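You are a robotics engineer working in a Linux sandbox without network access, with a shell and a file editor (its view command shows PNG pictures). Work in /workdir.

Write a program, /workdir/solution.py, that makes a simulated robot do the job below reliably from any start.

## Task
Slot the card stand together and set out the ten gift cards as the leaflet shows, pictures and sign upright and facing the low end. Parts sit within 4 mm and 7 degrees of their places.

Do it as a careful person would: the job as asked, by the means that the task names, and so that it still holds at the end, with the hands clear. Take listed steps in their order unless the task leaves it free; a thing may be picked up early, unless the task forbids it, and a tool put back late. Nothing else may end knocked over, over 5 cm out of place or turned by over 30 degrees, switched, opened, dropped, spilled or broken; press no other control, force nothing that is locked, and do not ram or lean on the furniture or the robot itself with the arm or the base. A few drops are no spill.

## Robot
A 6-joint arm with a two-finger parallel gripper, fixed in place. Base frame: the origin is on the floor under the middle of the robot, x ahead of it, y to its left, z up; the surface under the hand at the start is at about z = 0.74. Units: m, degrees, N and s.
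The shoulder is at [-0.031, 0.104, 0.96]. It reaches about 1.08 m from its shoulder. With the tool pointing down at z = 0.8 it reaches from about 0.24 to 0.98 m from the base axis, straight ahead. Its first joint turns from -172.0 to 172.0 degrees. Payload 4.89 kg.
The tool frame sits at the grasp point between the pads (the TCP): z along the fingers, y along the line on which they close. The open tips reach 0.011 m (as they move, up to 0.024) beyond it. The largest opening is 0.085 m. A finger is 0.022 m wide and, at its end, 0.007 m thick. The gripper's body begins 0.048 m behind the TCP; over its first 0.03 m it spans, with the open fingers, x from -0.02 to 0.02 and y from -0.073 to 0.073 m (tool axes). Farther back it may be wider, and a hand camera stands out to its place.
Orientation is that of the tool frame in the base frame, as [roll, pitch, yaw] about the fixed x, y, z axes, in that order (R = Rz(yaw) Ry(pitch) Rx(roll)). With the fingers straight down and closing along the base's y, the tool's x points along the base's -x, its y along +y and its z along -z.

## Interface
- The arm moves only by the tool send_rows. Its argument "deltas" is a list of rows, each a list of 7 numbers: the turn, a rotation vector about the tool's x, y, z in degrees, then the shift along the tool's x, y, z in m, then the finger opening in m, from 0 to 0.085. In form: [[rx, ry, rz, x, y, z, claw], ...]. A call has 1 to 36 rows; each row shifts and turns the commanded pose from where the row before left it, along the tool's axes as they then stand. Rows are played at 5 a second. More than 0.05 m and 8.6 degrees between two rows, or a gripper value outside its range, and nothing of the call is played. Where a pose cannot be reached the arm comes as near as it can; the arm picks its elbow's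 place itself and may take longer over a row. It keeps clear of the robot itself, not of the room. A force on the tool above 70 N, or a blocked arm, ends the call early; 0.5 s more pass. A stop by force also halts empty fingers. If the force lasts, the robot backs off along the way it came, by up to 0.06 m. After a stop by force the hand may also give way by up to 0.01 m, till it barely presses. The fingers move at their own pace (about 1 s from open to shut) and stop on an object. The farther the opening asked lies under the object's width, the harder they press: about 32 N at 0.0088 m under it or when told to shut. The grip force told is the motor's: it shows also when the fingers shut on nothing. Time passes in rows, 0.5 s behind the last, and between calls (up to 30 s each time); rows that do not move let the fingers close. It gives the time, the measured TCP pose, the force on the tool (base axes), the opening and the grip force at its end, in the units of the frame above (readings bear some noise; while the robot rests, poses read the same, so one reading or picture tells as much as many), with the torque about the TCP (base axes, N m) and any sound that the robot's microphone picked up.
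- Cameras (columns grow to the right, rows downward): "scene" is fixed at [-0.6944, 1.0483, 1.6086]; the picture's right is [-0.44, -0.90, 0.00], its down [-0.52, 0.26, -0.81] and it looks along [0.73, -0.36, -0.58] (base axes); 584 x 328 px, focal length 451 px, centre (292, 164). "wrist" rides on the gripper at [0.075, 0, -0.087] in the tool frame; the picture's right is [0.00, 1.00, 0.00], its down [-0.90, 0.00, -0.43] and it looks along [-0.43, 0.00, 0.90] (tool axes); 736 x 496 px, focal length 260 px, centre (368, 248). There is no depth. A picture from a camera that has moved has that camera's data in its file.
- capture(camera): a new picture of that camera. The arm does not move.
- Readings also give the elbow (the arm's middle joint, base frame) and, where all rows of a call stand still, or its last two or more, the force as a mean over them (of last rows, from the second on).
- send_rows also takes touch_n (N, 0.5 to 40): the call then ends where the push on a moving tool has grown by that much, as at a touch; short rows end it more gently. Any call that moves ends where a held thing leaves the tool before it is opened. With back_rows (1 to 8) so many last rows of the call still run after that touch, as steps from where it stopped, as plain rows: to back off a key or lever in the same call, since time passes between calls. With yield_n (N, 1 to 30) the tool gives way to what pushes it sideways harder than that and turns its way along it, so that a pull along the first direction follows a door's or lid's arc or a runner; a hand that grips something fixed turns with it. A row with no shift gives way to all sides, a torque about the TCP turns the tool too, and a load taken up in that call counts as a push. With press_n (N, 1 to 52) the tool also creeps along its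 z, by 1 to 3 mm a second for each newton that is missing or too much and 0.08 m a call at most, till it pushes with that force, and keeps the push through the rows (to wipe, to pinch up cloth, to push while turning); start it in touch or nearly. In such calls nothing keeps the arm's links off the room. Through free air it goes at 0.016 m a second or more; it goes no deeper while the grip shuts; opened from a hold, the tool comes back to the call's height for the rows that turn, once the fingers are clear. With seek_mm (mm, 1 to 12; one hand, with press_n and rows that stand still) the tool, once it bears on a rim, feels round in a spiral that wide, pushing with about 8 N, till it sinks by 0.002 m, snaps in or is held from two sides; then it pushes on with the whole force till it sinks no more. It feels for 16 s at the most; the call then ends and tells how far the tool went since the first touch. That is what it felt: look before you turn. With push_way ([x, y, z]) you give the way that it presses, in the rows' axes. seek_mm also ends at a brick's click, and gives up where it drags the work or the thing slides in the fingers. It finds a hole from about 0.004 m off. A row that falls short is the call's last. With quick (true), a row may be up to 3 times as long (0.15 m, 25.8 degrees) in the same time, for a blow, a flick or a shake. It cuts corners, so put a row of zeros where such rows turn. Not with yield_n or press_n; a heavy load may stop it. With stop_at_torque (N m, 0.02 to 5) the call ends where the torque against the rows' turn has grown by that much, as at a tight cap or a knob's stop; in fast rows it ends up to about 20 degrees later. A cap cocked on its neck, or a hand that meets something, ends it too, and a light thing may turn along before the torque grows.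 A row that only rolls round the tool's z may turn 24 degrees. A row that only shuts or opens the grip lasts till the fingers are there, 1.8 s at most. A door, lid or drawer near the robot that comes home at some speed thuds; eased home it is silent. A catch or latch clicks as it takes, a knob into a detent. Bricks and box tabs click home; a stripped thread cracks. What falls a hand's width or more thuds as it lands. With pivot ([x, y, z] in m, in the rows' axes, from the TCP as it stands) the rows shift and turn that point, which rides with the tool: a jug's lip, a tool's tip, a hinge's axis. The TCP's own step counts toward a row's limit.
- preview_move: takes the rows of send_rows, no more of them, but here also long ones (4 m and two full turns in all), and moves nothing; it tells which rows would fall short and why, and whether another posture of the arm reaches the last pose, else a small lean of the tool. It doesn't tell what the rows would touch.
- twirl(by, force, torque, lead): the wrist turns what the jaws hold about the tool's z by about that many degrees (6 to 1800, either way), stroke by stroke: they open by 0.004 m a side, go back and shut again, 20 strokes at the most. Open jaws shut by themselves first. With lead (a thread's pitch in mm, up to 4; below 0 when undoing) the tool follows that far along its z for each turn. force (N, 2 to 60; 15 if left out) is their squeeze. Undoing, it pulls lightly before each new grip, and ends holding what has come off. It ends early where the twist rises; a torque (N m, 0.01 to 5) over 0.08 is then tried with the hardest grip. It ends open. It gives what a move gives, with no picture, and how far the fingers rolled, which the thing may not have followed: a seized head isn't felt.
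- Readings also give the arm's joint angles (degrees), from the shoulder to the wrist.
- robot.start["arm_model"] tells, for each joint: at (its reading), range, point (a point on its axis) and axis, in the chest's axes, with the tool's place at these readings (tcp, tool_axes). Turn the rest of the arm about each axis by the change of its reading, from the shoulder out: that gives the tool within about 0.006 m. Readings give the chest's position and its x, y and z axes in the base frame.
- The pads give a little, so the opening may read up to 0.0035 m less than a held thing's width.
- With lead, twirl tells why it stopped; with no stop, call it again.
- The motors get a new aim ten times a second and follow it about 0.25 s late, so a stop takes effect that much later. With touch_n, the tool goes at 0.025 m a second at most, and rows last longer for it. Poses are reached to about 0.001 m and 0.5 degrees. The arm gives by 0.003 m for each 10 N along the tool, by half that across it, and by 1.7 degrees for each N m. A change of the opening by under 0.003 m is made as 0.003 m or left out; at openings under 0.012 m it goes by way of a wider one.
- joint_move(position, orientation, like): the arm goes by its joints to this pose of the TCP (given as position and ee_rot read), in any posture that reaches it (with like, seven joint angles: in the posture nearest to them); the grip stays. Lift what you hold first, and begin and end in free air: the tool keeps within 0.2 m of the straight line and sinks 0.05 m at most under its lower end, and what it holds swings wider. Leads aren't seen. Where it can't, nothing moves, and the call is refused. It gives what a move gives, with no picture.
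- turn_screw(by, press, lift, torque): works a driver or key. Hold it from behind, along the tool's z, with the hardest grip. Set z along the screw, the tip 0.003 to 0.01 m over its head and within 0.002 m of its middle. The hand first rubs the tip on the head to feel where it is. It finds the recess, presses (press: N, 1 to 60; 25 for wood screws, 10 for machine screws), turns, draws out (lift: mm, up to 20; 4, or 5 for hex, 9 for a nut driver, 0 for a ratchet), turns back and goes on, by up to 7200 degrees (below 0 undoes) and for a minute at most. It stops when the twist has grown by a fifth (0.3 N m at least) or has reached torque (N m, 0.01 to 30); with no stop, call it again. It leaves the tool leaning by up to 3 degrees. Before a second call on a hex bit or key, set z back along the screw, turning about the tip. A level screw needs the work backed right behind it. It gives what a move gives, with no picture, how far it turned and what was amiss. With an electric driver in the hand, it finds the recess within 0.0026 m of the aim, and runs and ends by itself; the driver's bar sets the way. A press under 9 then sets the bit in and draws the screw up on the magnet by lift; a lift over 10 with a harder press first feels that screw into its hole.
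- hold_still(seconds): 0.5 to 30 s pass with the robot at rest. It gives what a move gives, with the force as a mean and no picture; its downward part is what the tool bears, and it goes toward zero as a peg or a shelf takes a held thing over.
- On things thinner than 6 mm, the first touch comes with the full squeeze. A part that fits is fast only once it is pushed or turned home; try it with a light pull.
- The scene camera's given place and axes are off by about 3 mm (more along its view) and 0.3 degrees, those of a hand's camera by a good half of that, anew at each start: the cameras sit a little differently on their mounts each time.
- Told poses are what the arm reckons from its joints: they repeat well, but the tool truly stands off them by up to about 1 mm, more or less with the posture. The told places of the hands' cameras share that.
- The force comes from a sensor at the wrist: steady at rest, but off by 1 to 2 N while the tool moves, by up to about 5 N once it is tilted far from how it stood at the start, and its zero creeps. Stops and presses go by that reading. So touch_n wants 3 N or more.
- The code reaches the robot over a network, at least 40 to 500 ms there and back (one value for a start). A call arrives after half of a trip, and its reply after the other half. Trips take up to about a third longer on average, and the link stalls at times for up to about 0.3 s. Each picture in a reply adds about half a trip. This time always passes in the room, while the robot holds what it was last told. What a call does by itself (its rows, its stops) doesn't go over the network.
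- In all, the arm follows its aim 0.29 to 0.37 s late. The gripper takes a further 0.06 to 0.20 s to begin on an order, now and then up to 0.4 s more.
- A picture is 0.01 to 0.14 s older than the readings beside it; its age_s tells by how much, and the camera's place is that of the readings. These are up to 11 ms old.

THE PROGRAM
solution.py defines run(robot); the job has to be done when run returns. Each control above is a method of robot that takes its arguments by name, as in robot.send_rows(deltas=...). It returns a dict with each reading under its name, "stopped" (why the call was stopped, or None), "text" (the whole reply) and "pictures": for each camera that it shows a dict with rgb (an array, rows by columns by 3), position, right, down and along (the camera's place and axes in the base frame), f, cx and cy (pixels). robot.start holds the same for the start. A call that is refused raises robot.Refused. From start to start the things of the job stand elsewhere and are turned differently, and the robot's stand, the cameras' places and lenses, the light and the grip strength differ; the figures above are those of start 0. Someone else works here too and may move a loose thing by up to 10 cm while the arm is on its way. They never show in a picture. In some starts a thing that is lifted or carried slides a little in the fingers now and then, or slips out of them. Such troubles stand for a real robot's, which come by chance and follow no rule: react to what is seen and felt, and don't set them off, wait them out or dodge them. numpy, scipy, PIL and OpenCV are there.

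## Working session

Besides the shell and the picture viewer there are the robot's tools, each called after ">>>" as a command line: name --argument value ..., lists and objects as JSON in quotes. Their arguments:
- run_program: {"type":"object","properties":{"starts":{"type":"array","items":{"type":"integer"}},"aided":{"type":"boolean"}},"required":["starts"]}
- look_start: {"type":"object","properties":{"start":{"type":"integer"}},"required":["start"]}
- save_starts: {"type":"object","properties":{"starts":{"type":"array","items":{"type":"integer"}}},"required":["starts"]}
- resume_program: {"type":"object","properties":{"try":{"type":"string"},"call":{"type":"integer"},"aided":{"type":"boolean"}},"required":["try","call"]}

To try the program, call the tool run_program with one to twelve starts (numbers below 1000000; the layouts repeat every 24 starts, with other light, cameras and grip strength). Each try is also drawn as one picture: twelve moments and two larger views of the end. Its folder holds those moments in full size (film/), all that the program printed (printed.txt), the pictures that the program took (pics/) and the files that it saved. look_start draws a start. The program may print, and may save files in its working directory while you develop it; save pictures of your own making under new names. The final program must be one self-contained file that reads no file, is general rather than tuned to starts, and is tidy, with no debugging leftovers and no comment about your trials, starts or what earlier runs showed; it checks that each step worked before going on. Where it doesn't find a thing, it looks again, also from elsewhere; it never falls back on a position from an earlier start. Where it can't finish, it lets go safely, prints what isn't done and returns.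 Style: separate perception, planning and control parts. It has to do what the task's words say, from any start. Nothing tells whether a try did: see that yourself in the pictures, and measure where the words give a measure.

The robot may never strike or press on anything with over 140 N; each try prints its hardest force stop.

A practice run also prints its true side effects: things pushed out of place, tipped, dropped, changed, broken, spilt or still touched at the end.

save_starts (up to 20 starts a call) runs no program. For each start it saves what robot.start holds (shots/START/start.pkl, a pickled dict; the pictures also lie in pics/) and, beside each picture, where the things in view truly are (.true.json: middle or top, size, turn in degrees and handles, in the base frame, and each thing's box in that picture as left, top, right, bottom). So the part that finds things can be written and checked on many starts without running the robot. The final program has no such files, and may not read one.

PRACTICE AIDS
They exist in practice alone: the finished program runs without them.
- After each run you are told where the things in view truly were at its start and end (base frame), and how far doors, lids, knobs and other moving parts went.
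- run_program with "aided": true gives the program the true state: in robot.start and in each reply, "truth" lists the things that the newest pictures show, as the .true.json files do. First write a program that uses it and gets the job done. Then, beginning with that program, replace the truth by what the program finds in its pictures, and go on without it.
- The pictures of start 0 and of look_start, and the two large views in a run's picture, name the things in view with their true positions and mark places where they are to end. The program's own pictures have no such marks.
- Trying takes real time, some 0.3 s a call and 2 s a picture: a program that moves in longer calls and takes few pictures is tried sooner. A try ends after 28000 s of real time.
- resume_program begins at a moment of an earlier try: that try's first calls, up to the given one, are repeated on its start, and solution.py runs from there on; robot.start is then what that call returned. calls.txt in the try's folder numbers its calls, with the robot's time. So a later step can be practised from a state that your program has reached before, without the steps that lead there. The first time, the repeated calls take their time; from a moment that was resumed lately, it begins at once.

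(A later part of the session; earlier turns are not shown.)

```bash
cd /workdir && sed -n 280,336p src/m4_planning.py; cat src/m5_control.py
```

```text
class Rail(Part):
    """It goes in tilted: its front edge finds the steps' notches, and the hand clears the rail above."""

    colours, turns, play, reaches = ("wood", "brown"), (0, 180), (2.0, 2.0, 1.5, 0.5, 0.6, 1.0), (5, 3, 2, 2)
    aside, gaps, release = 0.0, (7.0, 4.0, 2.0, 1.2), 2.5
    rim, tilt, setback = NOTCH_DEPTH + RAIL_NOTCH, 8.0, 2.2
    offsets = (0.0, -0.7, 0.7, -1.4, 1.4, -0.35, 0.35, -1.05, 1.05, -2.1, 2.1, -2.8, 2.8, 0.0, -0.7, 0.7)
    tolerance = (3.0, 2.8, 1.9, 3.0, 0.65, 1.0)
    rests = ACROSS_HOLDERS[:1] + ON_MAT
    HOLDS = (0, 20, -20, 40, -40, 60, -60, 80, -80)

    def __init__(self, *details):
        super().__init__(*details)
        self.outline = BLANK_RAIL

    def orient(self, views, pose, solids):
        return orient_rail(views, self.shape, pose, solids), True

    def seat(self):
        return self.bearers[0].pose @ self.place

    def entering(self, seat, x=0.0, y=0.0, z=0.0):
        ceiling = RAIL_NOTCH - RAIL_HEIGHT
        rise = RAIL_WIDTH / 2 * np.sin(np.radians(self.tilt))
        return seat @ shift(x, y, z + ceiling + rise) @ turn(X, self.tilt) @ shift(z=-ceiling)

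    def grasps(self):
        return [grasp_at(x, -depth, RAIL_WIDTH, facing) for x in self.HOLDS
                for depth in (12, 9, 7, 5.5) for facing in (0, 180)]

    def pinches(self):
        sections = (RAIL_WIDTH, RAIL_HEIGHT), (RAIL_HEIGHT, RAIL_WIDTH)
        return [grasp_at(x, height / 2 - depth, width, facing, lean, shift(*self.shape.middle) @ turn(X, 90 * roll))
                for lean in (0, 25, -25) for x in self.HOLDS for depth in (13, 9, 6.5) for facing in (0, 180)
                for roll, (width, height) in enumerate(sections * 2)]

    def resting(self, attitude):
        """Level; and if it isn't upright, leaning so that it rolls a quarter turn toward that."""
        attitude = turn(Y, np.degrees(np.arctan(attitude[2, 0] / attitude[0, 0]))) @ attitude
        if attitude[2, 2] > 0.5:
            return super().resting(attitude)
        if attitude[1, 2] > -0.5:
            return shift(y=5.0) @ super().resting(turn(X, 50 if attitude[2, 2] > -0.5 else 58) @ attitude)
        return None


class Card(Part):
    printed, wobbles, gaps = True, grid_of_moves(rx=(7, 0.7)), (14.0, 9.0, 6.0, 4.0)
    rim, holder_rim, tilt, home = SLOT_DEPTH, HOLDER_DEPTH, -1.7, 6.5
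    offsets = spiral(1.2, 1.5, 25, 3.0)
    tolerance = (2.8, 2.8, 2.8, 6.9, 2.5, 3.0)
    holders, stands = CARD_HOLDERS, (0, 90, -90, 180)

    def __init__(self, colour, *details):
        super().__init__(f"{colour} card", CARD, None, *details)
# ======================================================================================
# Control
# ======================================================================================

class Arm:
    """Absolute moves, the grip, forces and pictures, on top of the robot's relative rows."""

    def __init__(self, robot):
        self.robot, self.kinematics = robot, Kinematics(robot.start)
        self.take_readings(robot.start)
        self.aim, self.claw = self.pose.copy(), min(self.opening, 85.0)
        self.holding = None         # the width of what is in the fingers
        self.mount_error, self.mounts, self.white = np.eye(4), [], None

    def take_readings(self, reply):
        axes = Rotation.from_euler("xyz", reply["ee_rot"], degrees=True).as_matrix()
        self.pose = pose_of(axes, np.array(reply["position"]) * 1000)
        self.force, self.opening = np.array(reply["wrist_force"], float), reply["grip_width"] * 1000

    def play(self, poses, rest=0, **options):
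        """Sends poses as rows, then rests for so many rows; returns why the arm stopped, if it did."""
        poses, stopped = [*poses, *[None] * rest], None
        while poses and not stopped:
            rows, aims = [], [self.aim]
            for pose in poses[:36]:
                step = np.zeros(6) if pose is None else difference(aims[-1], pose)
                step = np.r_[step[:3].round(1), step[3:].round(2)]
                aims.append(aims[-1] @ twist(step))
                rows.append([*step[3:].tolist(), *(step[:3] / 1000).round(4).tolist(), round(self.claw / 1000, 4)])
            try:
                reply = self.robot.send_rows(deltas=rows, **options)
            except self.robot.Refused as refusal:
                raise Setback(f"a move was refused: {refusal}") from refusal
            self.take_readings(reply)
            poses, stopped = poses[36:], reply["stopped"]
            self.aim = self.aim_after(stopped, aims) if stopped else aims[-1]
            if self.holding and (self.opening < 0.4 * self.holding or "left the tool" in (stopped or "")):
                self.holding = None
                raise Dropped("it slipped out of the fingers")
        return stopped

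    def aim_after(self, stopped, aims):
        """The commanded pose after a stop: on the line of the last row that moved, or else the measured one."""
        row = re.search(r"row (\d+)", stopped)
        if row and "row's line" in stopped:
            for start, end in reversed(list(zip(aims, aims[1:int(row[1]) + 1]))):
                run = difference(start, end)
                if run[:3] @ run[:3] > 0.005:
                    share = difference(start, self.pose)[:3] @ run[:3] / (run[:3] @ run[:3])
                    return start @ twist(np.r_[run[:3] * share, run[3:] * np.clip(share, 0, 1)])
        return self.pose.copy()

    def path(self, *targets, step=40.0, angle=8.0):
        """Straight lines through the targets, with a pause at each corner."""
        poses, start = [], self.aim
        for target in targets:
            poses += [start] * bool(poses) + self.kinematics.line(start, target, step, angle)
            start = target
        return poses

    def follow(self, poses, rest=2):
        """A move through free air; the aim is kept in step with where the tool really went."""
        stopped = self.play(poses, rest)
        if stopped:
            raise Setback(f"the arm was stopped: {stopped}")
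        error = difference(self.aim, self.pose)
        astray = np.linalg.norm(error[:3]) > 1.5 or np.linalg.norm(error[3:]) > 0.8
        note('      ASTRAY', error) if astray else None
        self.aim = self.aim @ twist(error * (1.0 if astray else 0.15))

    def move(self, *targets, step=40.0, angle=8.0, rest=2):
        self.follow(self.path(*targets, step=step, angle=angle), rest)

    def sweep(self, route, goal):
        """Rises to the route, follows it, and comes down to the goal."""
        fine = [pose for a, b in zip(route, route[1:]) for pose in self.kinematics.line(a, b, 14.0, 2.6)]
        rise = self.kinematics.line(self.aim, route[0], 30.0, 8.0)
        descent = self.kinematics.line(route[-1], goal, 25.0, 8.0)
        self.follow([*rise, None, *fine[2::3], route[-1], None, *descent])

    def feel(self, *targets, limit, step=2.0):
        """A slow move that ends where it meets limit newtons; returns whether it did."""
        return self.play(self.path(*targets, step=step, angle=step), rest=2, touch_n=limit) is not None

    def grip(self, opening):
        self.claw, self.holding = float(opening), None
        self.play([], rest=1)

    def view_of(self, picture):
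        view = View(picture, opening=self.opening, white=self.white)
        self.mounts.append(twist_of(inverse(self.pose) @ view.camera))
        view.tool = view.camera @ inverse(twist(np.mean(self.mounts, axis=0)))
        view.camera = view.camera @ self.mount_error
        return view

    def look(self):
        return self.view_of(self.robot.capture(camera="wrist")["pictures"]["wrist"])

    def look_from_afar(self):
        return View(self.robot.capture(camera="scene")["pictures"]["scene"])
```

```bash
cd /workdir && cat src/m6_job.py
```

```text
# ======================================================================================
# The job
# ======================================================================================

class Workplace:
    """What is known of the kit, and moves of the hand that keep clear of it."""

    def __init__(self, robot):
        self.arm = Arm(robot)
        self.first_views = [View(robot.start["pictures"]["scene"]), self.arm.view_of(robot.start["pictures"]["wrist"])]
        self.kit, self.board, self.parts = None, None, []
        self.held, self.grip = None, None       # the part in the hand, and its pose in the tool's frame

    def list_parts(self):
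        """The parts in the leaflet's order, each with its seat."""
        sides = [Side(f"{name} side", SIDE, self.kit @ holder, [self.board], shift(x, SIDE_Y) @ turn(Z, 90))
                 for name, holder, x in zip(("left", "right"), SIDE_HOLDERS, (-SIDE_X, SIDE_X))]
        rails, cards = [], []
        for (name, colours), (middle, height) in zip(LEAFLET, STEPS[::-1]):
            place = shift(SLACK / 2, SIDE_Y + middle - SLACK, height + RAIL_HEIGHT - Rail.rim)
            rails.append(Rail(name, RAILS[name], None, [self.board, *sides], place))
            cards += [Card(colour, [rails[-1]], shift(x, 0, -SLOT_DEPTH))
                      for colour, x in zip(colours, slot_places(len(colours)))]
        toppers = [Topper(f"{name} butterfly", TOPPER, self.kit @ holder, [rails[0]], shift(x, 0, -SOCKET_DEPTH))
                   for name, holder, x in zip(("left", "right"), TOPPER_HOLDERS, (-SOCKET_X, SOCKET_X))]
        sign = Sign("sign", SIGN, self.kit @ SIGN_HOLDER, [self.board], shift(0, SIGN_Y, -SIGN_DEPTH))
        self.parts = [*sides, *rails, *cards, *toppers, sign]

    def others(self, part):
        return [other for other in (self.board, *self.parts) if other.pose is not None and other is not part]

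    def solids(self, without=None):
        return [*fixtures(self.kit), *(part.solid() for part in self.others(without))]

    def room(self, without=None):
        obstacles = [part.obstacle() for part in self.others(without)]
        suspected = [Solid(pose, part.shape.boxes, ()) for part in self.parts if part.pose is None for pose in part.suspected]
        return Room(self.arm.kinematics, self.kit, [*fixtures(self.kit), *obstacles], suspected)

    def place_of(self, pose, point=(0, 0, 0)):
        return apply(inverse(self.kit) @ pose, point)

    def free_holders(self, part):
        """The holders for this kind of part in which nothing else stands or lies, the nearest to the stand first."""
        others = [other.solid() for other in self.others(part) if other is not self.board]
        holders = sorted(part.holders, key=lambda holder: np.linalg.norm(holder[:3, 3] - (0, -100, 0)))
        return [self.kit @ holder for holder in holders if clearance(apply(self.kit @ holder, part.shape.skin), others) > 4]

    def slots(self, part):
        """Where the part could be standing."""
        return [*self.free_holders(part), *([part.seat()] if part.bearers[0].pose is not None else [])]

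    def lose(self, part, pose):
        part.pose, part.done, part.suspected = None, False, [pose, *self.slots(part)]
        part.last_seen = np.minimum(self.place_of(pose, part.shape.middle), (np.inf, np.inf, 30.0))

    def travel(self, goal):
        points = hand_points(self.arm.claw)
        if self.held:
            sagging = [inverse(end) @ raised(end, -0.6 * self.held.sag) @ self.grip for end in (self.arm.aim, goal)]
            points = np.concatenate([points, *(apply(pose, self.held.shape.skin) for pose in sagging)])
        self.arm.sweep(self.room(self.held).route(self.arm.aim, goal, points), goal)


class Scout(Workplace):
    """Finds the kit and its parts."""

    def look_from(self, tool):
        self.travel(raised(tool, self.room().lift(tool, hand_points(self.arm.claw))))
        return self.arm.look()

    def look_at(self, part, pose, tool):
        """A picture from over a grasp, shifted toward the stand's front so that a plate shows its face."""
        toward = np.sign(apply(inverse(pose) @ self.kit, (0, -400, 0))[1])
        return self.look_from(shift(*pose[:3, 1] * toward * part.aside + Z * HOVER) @ tool)

    def look_around(self, place):
        self.arm.claw = 85.0
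        tools = list(itertools.islice(self.room().viewpoints(place), 4))
        return [self.look_from(tool) for tool in sorted(tools, key=self.arm.kinematics.roll)]

    def find_kit(self):
        arm, views = self.arm, self.first_views
        arm.claw = 85.0
        for _ in range(3):
            rough, score = find_tray(views)
            arm.move(raised(arm.aim, max(0.0, rough[2, 3] + 240 - arm.aim[2, 3])), hand_pose(rough, 0, -30, 260))
            views = [arm.look()]
            found = find_board(views[0], rough)
            note('tray', score, found.support)
            if found.support > 0.5:
                for place in ((-30, 0, 150, 0, 0), (0, -10, 130, -90, 15), (0, 20, 160, -90, -12), (30, 0, 150, 180, 0)):
                    arm.move(hand_pose(found.pose, *place))
                    views.append(arm.look())
                sides = [Solid(found.pose @ holder, SIDE.boxes, ANY) for holder in SIDE_HOLDERS]
                fit, arm.mount_error = calibrate(views, found.pose, sides)
                note('calibrated', fit.support, twist_of(arm.mount_error))
                if fit.support > 0.7:
                    self.kit, self.board = fit.pose, Part("base", BOARD, fit.pose)
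                    self.board.done, arm.white = True, board_white(views, self.kit, sides)
                    return
                arm.mount_error = np.eye(4)
            views = [views[0], arm.look_from_afar()]
        raise Setback("the tray with the base was not found")

    def survey_cards(self):
        """Notes which card stands in which holder."""
        holders, solids, best = [self.kit @ holder for holder in CARD_HOLDERS], self.solids(), (-1.0, [])
        for place in ((-285, -200, 200, -90, -15), (-285, -130, 220, -90, -15), (-240, -220, 230, -90, -20)):
            names, share = name_cards(self.look_from(hand_pose(self.kit, *place)), holders, solids)
            best = max(best, (share, names))
            note('cards', names, share)
            if share > 0.4:
                break
        for name, holder in zip(best[1], holders):
            next(part for part in self.parts if part.name == f"{name} card").pose = holder @ turn(X, -4)

    def survey_rails(self, rails):
        """Finds those of the rails that lie upright on the mat."""
        self.arm.claw = 85.0
        for place in ((250, -30, 190), (200, -60, 200, 0), (100, -120, 210)):
            missing = {rail.name: rail for rail in rails if rail.pose is None}
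            if missing:
                view = self.look_from(hand_pose(self.kit, *place))
                for name, pose in find_rails(view, self.kit, missing, self.solids()).items():
                    missing[name].pose = pose

    def take_stock(self):
        self.find_kit()
        self.list_parts()
        self.survey_cards()
        rails = [part for part in self.parts if isinstance(part, Rail)]
        for rail in rails:
            self.lose(rail, self.kit @ shift(250, -60))
        self.survey_rails(rails)

    def recognise(self, part, view, pose):
        """Measures a part that should stand at about this pose; if it doesn't, its place is unknown."""
        solids = self.solids(part)
        fit, evidence = measure(view, part.shape, part.colours, pose, part.play, part.wobbles, solids, part.reaches)
        note('   recognise', part.name, 'v', view.index, 'edges %.2f %.2f' % (fit.share, fit.support), 'evidence %.2f' % evidence)
        if fit.share < 0.45 or fit.share + evidence < 0.8:
            self.lose(part, pose)
            raise Setback("it is not where it should be")
        part.pose = fit.pose
        if part.printed and part.face is None:
            part.face = face_of([view], part.shape, part.pose, solids)
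        note_truth(self, part)

    def audit(self, views, found=None):
        """Gives up for lost those parts that the views should show, but don't."""
        for part in self.parts:
            if part.pose is not None and part is not found and is_missing(views, part.shape, part.colours, part.pose, self.solids(part), part.name):
                print(f"{part.name}: it is no longer where it was")
                self.lose(part, part.pose)

    def search(self, part):
        """Looks for a part around the place where it was last seen, and then all over the tray."""
        everywhere = [(-290, -50, 0), (-100, -50, 0), (100, -50, 0), (290, -50, 0), (0, 90, 0)]
        places = [part.last_seen, *sorted(everywhere, key=lambda place: np.linalg.norm(place - part.last_seen))]
        for place in places:
            for _ in range(2):
                views, solids = self.look_around(place), self.solids()
                fit, share = find_loose(views, part.outline, part.colours, solids, self.kit, place, part.suspected)
                note_found(self, part, views, solids, place, fit, share)
                if share < 0.15:
                    break
                middle = self.place_of(fit.pose, part.shape.middle)
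                if np.linalg.norm((middle - place)[:2]) < 80 and fit.share > 0.55:
                    part.pose, part.oriented = part.orient(views, fit.pose, solids)
                    note_truth(self, part)
                    self.audit(views, part)
                    return
                place = np.minimum(middle, (np.inf, np.inf, 30.0))
            if isinstance(part, Rail) and place is part.last_seen:
                self.survey_rails([part])
                if part.pose is not None:
                    return
        raise Setback("it was not found")


class Fitter(Scout):
    """Takes parts and sets them into their slots."""

    def slot_of(self, part):
        """The slot that the part stands in, if it does."""
        return next((slot for slot in self.slots(part) if slant(part.pose[:3, 2]) < 13
                     and np.linalg.norm(difference(slot, part.pose)[:3]) < 4), None)

    def stance(self, part):
        """The part's pose once the fingers have closed on it: they tip it upright in a slot."""
        if part.holders and self.slot_of(part) is not None:
            return part.pose @ turn(X, -difference(upright(part.pose), part.pose)[3])
        return part.pose

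    def look_again(self, part, pick):
        """The pick, corrected by a last look at a part that stands in a slot or lies level on the mat."""
        self.arm.claw = pick.opening
        self.recognise(part, self.look_at(part, pick.start, pick.tool), pick.start)
        start = self.stance(part)
        tool = start @ pick.grasp.tool
        if np.linalg.norm(difference(pick.tool, tool)[:3]) > 6:
            raise Setback("it has moved")
        return pick._replace(start=start, tool=tool)

    def close_on(self, part, pose, grasp, leeway=0.0):
        """Grips the part at this pose; the pads centre it, but along them it stays where it is."""
        arm = self.arm
        arm.grip(0)
        note('   gripped', arm.opening, arm.force)
        slack = 0.4 + 0.12 * grasp.width
        if not grasp.width - slack < arm.opening < grasp.width + slack + leeway:
            self.held = None
            self.lose(part, pose)
            raise Setback("the fingers did not close on it")
        off = difference(arm.pose, pose @ grasp.tool) * (1, 0, 1, 0, 1, 0) * (leeway == 0)
        self.held, self.grip, arm.holding = part, twist(off) @ inverse(grasp.tool), grasp.width

    def take(self, part, pick):
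        """Comes in along the fingers, grips the part and lifts it free."""
        arm, angled = self.arm, not np.allclose(pick.tool, pick.start @ pick.grasp.tool, atol=2.0)
        arm.claw = pick.opening
        note('   grasp', twist_of(pick.grasp.tool), arm.claw, angled)
        self.travel(pick.tool @ shift(z=-HOVER))
        if arm.feel(pick.tool, limit=6, step=4) and difference(arm.pose, pick.tool)[2] > 2.5:
            self.lose(part, pick.start)
            raise Setback("the fingers met something on their way to it")
        self.close_on(part, pick.start, pick.grasp, pick.opening * angled)
        way = pick.start[:3, 2] if self.slot_of(part) is not None else Z
        arm.move(shift(*way * (part.rim + 5)) @ arm.aim, step=6, rest=0)

    def tool_for(self, seat, x=0.0, y=0.0, z=0.0):
        """The tool's pose with the held part on its way into the seat."""
        return self.held.entering(seat, x, y, z) @ inverse(self.grip)

    def offset_from(self, seat):
        return apply(inverse(seat), (self.arm.pose @ self.grip)[:3, 3]) - apply(inverse(seat), self.held.entering(seat)[:3, 3])

    def check_seat(self, part):
        """Measures, from just over the seat, what bears the part; and how a rail sits in the fingers."""
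        view, bearer = self.arm.look(), part.bearers[0]
        if isinstance(part, Rail):
            pivot = apply(inverse(self.grip), (0, 0, tip_reach(RAIL_WIDTH) - 4))
            fit = fit_shape([view], part.shape, view.tool @ self.grip, (1.5, 0.15, 4, 0.2, 2, 0.15),
                            self.solids(part), (9, 7, 5, 3, 2, 2), pivot=pivot)
            if fit.share > 0.6:
                self.grip = inverse(view.tool) @ fit.pose
        part.pose = view.tool @ self.grip
        note_truth(self, part)
        fit = fit_shape([view], bearer.shape, bearer.pose, (0.7, 0.7, 0.4, 0.1, 0.1, 0.1), self.solids(bearer))
        if fit.share > 0.5:
            bearer.pose = fit.pose

    def press_in(self, seat, *way, limit):
        """Follows offsets from the seat until the held part meets something; returns its offset then."""
        self.arm.feel(*(self.tool_for(seat, *offset) for offset in way), limit=limit)
        note(f'   feel {ncall()}', np.array(way[-1]), '->', self.offset_from(seat), 'F', seat[:3, :3].T @ self.arm.force)
        return self.offset_from(seat)

    def square_up(self, part, seat, rim, level):
        """Presses the held plate onto the rim beside its slot, which levels it and tells how low it hangs."""
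        height = max(level + rim + 2, rim + 0.6 * part.sag)
        self.arm.move(self.tool_for(seat, z=height), self.tool_for(seat, y=-7.5, z=height), step=6, rest=0)
        slide = self.press_in(seat, (0, -7.5, rim - 12), limit=part.squaring)[2] - rim
        if slide < -4:
            raise Setback("it found no rim")
        self.grip = self.grip @ shift(z=-slide)
        self.arm.move(self.tool_for(seat, y=-7.5, z=rim + 3), self.tool_for(seat, z=rim + 3), step=4, rest=0)

    def insert_plate(self, part, seat, rim):
        """Lowers the held part into its slot; where it is blocked, lifts it and tries a little aside."""
        way = []
        for attempt, (x, y) in enumerate([(0.0, 0.0), *part.offsets]):
            way += [(x, y, way[0][2])] if way else []
            level = self.press_in(seat, *way, (x, y, -8), limit=part.press)[2]
            if level < -6.5:
                raise Setback("it found nothing to stand on")
            if level < part.home:
                return level
            way = [(x, y, max(level, rim) + 2.5)]
            if attempt % 12 == 0:
                self.square_up(part, seat, rim, level)
                way = [(0, 0, rim + 3)]
        raise Setback("it does not go in")

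    def insert_rail(self, part, seat):
        """Taps the tilted rail along the steps until its notches take both sides, then draws it forward and down."""
        x, y = 4.5, part.setback
        blocked = self.press_in(seat, (x, y, -3), limit=7)[2]
        for offset in part.offsets:
            hooked = self.press_in(seat, (x, y, blocked + 3), (offset, y, blocked + 3), (offset, y, -7), limit=7)[2]
            x = offset
            if hooked < blocked - 3.1:
                break
        else:
            raise Setback("its notches do not take the sides")
        height = hooked + 0.4
        for along, across in ((0, -0.6), (-0.6, -0.9), (0.6, -0.9), (0, -1.6), (-1.2, -1.0), (1.2, -1.0), (0, -2.2)):
            level = self.press_in(seat, (x, y, height), (offset + along, across, height),
                                  (offset + along, across, -7), limit=7)[2]
            if level < max(hooked - 1.7, 1.2):
                return
            x, y, height = offset + along, across, level + 3.0

    def let_go(self, part):
        arm = self.arm
        arm.grip(arm.holding + 2 * part.release)
        self.held = None
        arm.move(arm.aim @ shift(z=-HOVER), step=8, rest=0)

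    def set_in(self, part, stopover):
        """Carries the held part to its seat or to a stopover, sets it in, lets go and looks how it sits."""
        arm, (seat, rim) = self.arm, (part.seat(), part.rim) if stopover is None else (stopover, part.holder_rim)
        self.travel(self.tool_for(seat, y=part.setback, z=rim + part.sag))
        if stopover is None:
            self.check_seat(part)
            seat = part.seat()
            arm.move(self.tool_for(seat, y=part.setback, z=rim + part.sag - 3), step=3, rest=0)
        if isinstance(part, Rail):
            self.insert_rail(part, seat)
        else:
            level = self.insert_plate(part, seat, rim)
            if isinstance(part, Side):
                # In the same corner of their slots the sides stand as far apart as the rails' notches.
                arm.move(self.tool_for(seat, -SLACK - 0.8, -SLACK - 0.8, level + 0.3), step=1.0)
                seat = seat @ shift(-SLACK, -SLACK)
        part.pose = seat
        self.let_go(part)
        if not part.oriented:
            self.lose(part, seat)
        else:
            self.recognise(part, self.look_at(part, seat, seat @ part.grasps()[0].tool if stopover is not None else seat @ inverse(self.grip)), seat)
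            note('released', part.name, part.misplacement(seat), part.sits_in(seat))


class Builder(Fitter):
    """Takes the parts one by one to their seats, and picks up what falls."""

    TRIES = 14

    def lower_onto(self, pose):
        """Carries the held part over a pose and lowers it until it touches."""
        self.travel(raised(pose, self.held.sag) @ inverse(self.grip))
        touched = self.arm.feel(raised(pose, -12) @ inverse(self.grip), limit=4)
        note('   lowered', touched, (self.arm.pose @ self.grip)[2, 3] - pose[2, 3])

    def stand_up(self, part, stands, holder):
        """Stands the held plate on its edges and swings the loose fingers round it, till it can go into the holder."""
        arm = self.arm
        for pose, swing in stands:
            note('   stand', twist_of(inverse(self.kit) @ pose), lean_of(swing[0]), lean_of(swing[-1]))
            self.lower_onto(pose)
            arm.grip(LOOSE)
            tools = [arm.aim, *(pose @ grasp.tool for grasp in swing)]
            arm.follow([tool for a, b in zip(tools, tools[1:]) for tool in arm.kinematics.line(a, b, 10.0, 8.0)])
            self.close_on(part, pose, swing[-1])
        self.set_in(part, holder)

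    def retrieve(self, part, pick, stands, holder):
        self.take(part, pick)
        arm = self.arm
        arm.move(raised(arm.aim, self.room(part).lift(arm.aim, apply(self.grip, part.shape.skin))), step=10)
        note('   lifted', arm.opening)
        if arm.opening > part.shape.thickness + 1.5:
            raise Setback("it is jammed in the fingers")
        self.stand_up(part, stands, holder)

    def lay_down(self, part, pick, pose):
        self.take(part, pick)
        self.lower_onto(pose)
        self.let_go(part)
        self.lose(part, pose)

    def move(self, part, pick, stopover):
        settled = self.slot_of(part) is not None or isinstance(part, Rail) and slant(part.pose[:3, 2]) < 3
        self.take(part, self.look_again(part, pick) if settled else pick)
        self.set_in(part, stopover)

    def next_step(self, part):
        """What to do next about a part that is not done, as a function; None if there is no way for now."""
        if part.pose is None:
            return functools.partial(self.search, part)
        room, holders = self.room(part), self.free_holders(part)
        in_slot = self.slot_of(part) is not None
        stopovers = [holder for holder in holders if not part.sits_in(holder)]
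        plan = part.oriented and (in_slot or not part.stands) and plan_move(room, part, self.stance(part), stopovers)
        if plan:
            return functools.partial(self.move, part, *plan)
        if in_slot and part.oriented and part.stands and part.sits_in(self.slot_of(part)):
            return None
        plan = plan_retrieval(room, part, part.pose, holders)
        if plan:
            return functools.partial(self.retrieve, part, *plan)
        plan = plan_rest(room, part, holders)
        return plan and functools.partial(self.lay_down, part, *plan)

    def back_off(self):
        """After a setback: puts what is held somewhere safe, and draws the hand back."""
        arm, part = self.arm, self.held
        if part and arm.holding:
            try:
                self.put_aside(part)
                return
            except Setback as setback:
                print(f"{part.name}: {setback}")
        if self.held:
            if arm.holding:
                arm.feel(raised(arm.aim, -150), limit=4, step=4)
            self.lose(part, arm.pose @ self.grip)
            self.held = None
        arm.grip(max(arm.claw, arm.opening + 8) if arm.claw < 20 else arm.claw)
        arm.feel(arm.aim @ shift(z=-25), limit=10, step=5)

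    def put_aside(self, part):
        """Takes a part that did not go in to where it can be gripped afresh."""
        arm, room = self.arm, self.room(part)
        grasp = Grasp(inverse(self.grip), arm.holding)
        arm.move(raised(arm.aim, part.rim + 5), step=6)
        righting = part.stands and plan_righting(room, part, grasp, self.free_holders(part))
        if righting:
            self.stand_up(part, *righting)
            return
        pose = next((pose for pose in resting_poses(room, part, grasp) if room.lets_rise(apply(pose, part.shape.skin))
                     and can_release(room, part, pose @ grasp.tool, grasp, 0.3)), None) if isinstance(part, Rail) else None
        if pose is None:
            self.set_in(part, self.free_holders(part)[0])
        else:
            self.lower_onto(pose)
            self.let_go(part)
            self.lose(part, pose)

    def work(self):
        """Does the first step that can be done, in the leaflet's order; returns whether there was one."""
        for part in self.parts:
            if not part.done and all(bearer.done for bearer in part.bearers):
                part.done = bool(part.oriented and part.sits_in(part.seat()))
                step = None if part.done or part.tries >= self.TRIES else self.next_step(part)
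                note('NO PLAN', part.name, twist_of(inverse(self.kit) @ part.pose)) if not step and not part.done and part.pose is not None else None
                if step:
                    checkpoint(self)
                    note(f'== {part.name} {step.func.__name__} call {ncall()}')
                    part.tries += 1 + 3 * (step.func == self.search and part.tries > 5)
                    try:
                        step()
                    except Setback as setback:
                        print(f"{part.name}: {setback}")
                        part.tries += 4 * ("not found" in str(setback))
                        self.back_off()
                    return True
        return False

    def build(self):
        if self.kit is None:
            self.take_stock()
        for _ in range(2):
            while self.work():
                pass
            self.arm.claw = 85.0
            self.audit([self.look_from(hand_pose(self.kit, *place)) for place in ((-60, -150, 200, -90, -20), (60, -150, 200, -90, -20), (0, -10, 260, -90, 0))])
            if all(part.done for part in self.parts):
                break
        print("not done:", [part.name for part in self.parts if not part.done])


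def run(robot):
    builder = make_builder(robot)
    try:
        builder.build()
    except Setback as setback:
        print("STOP", setback)
        builder.arm.look(); builder.arm.look_from_afar()
```

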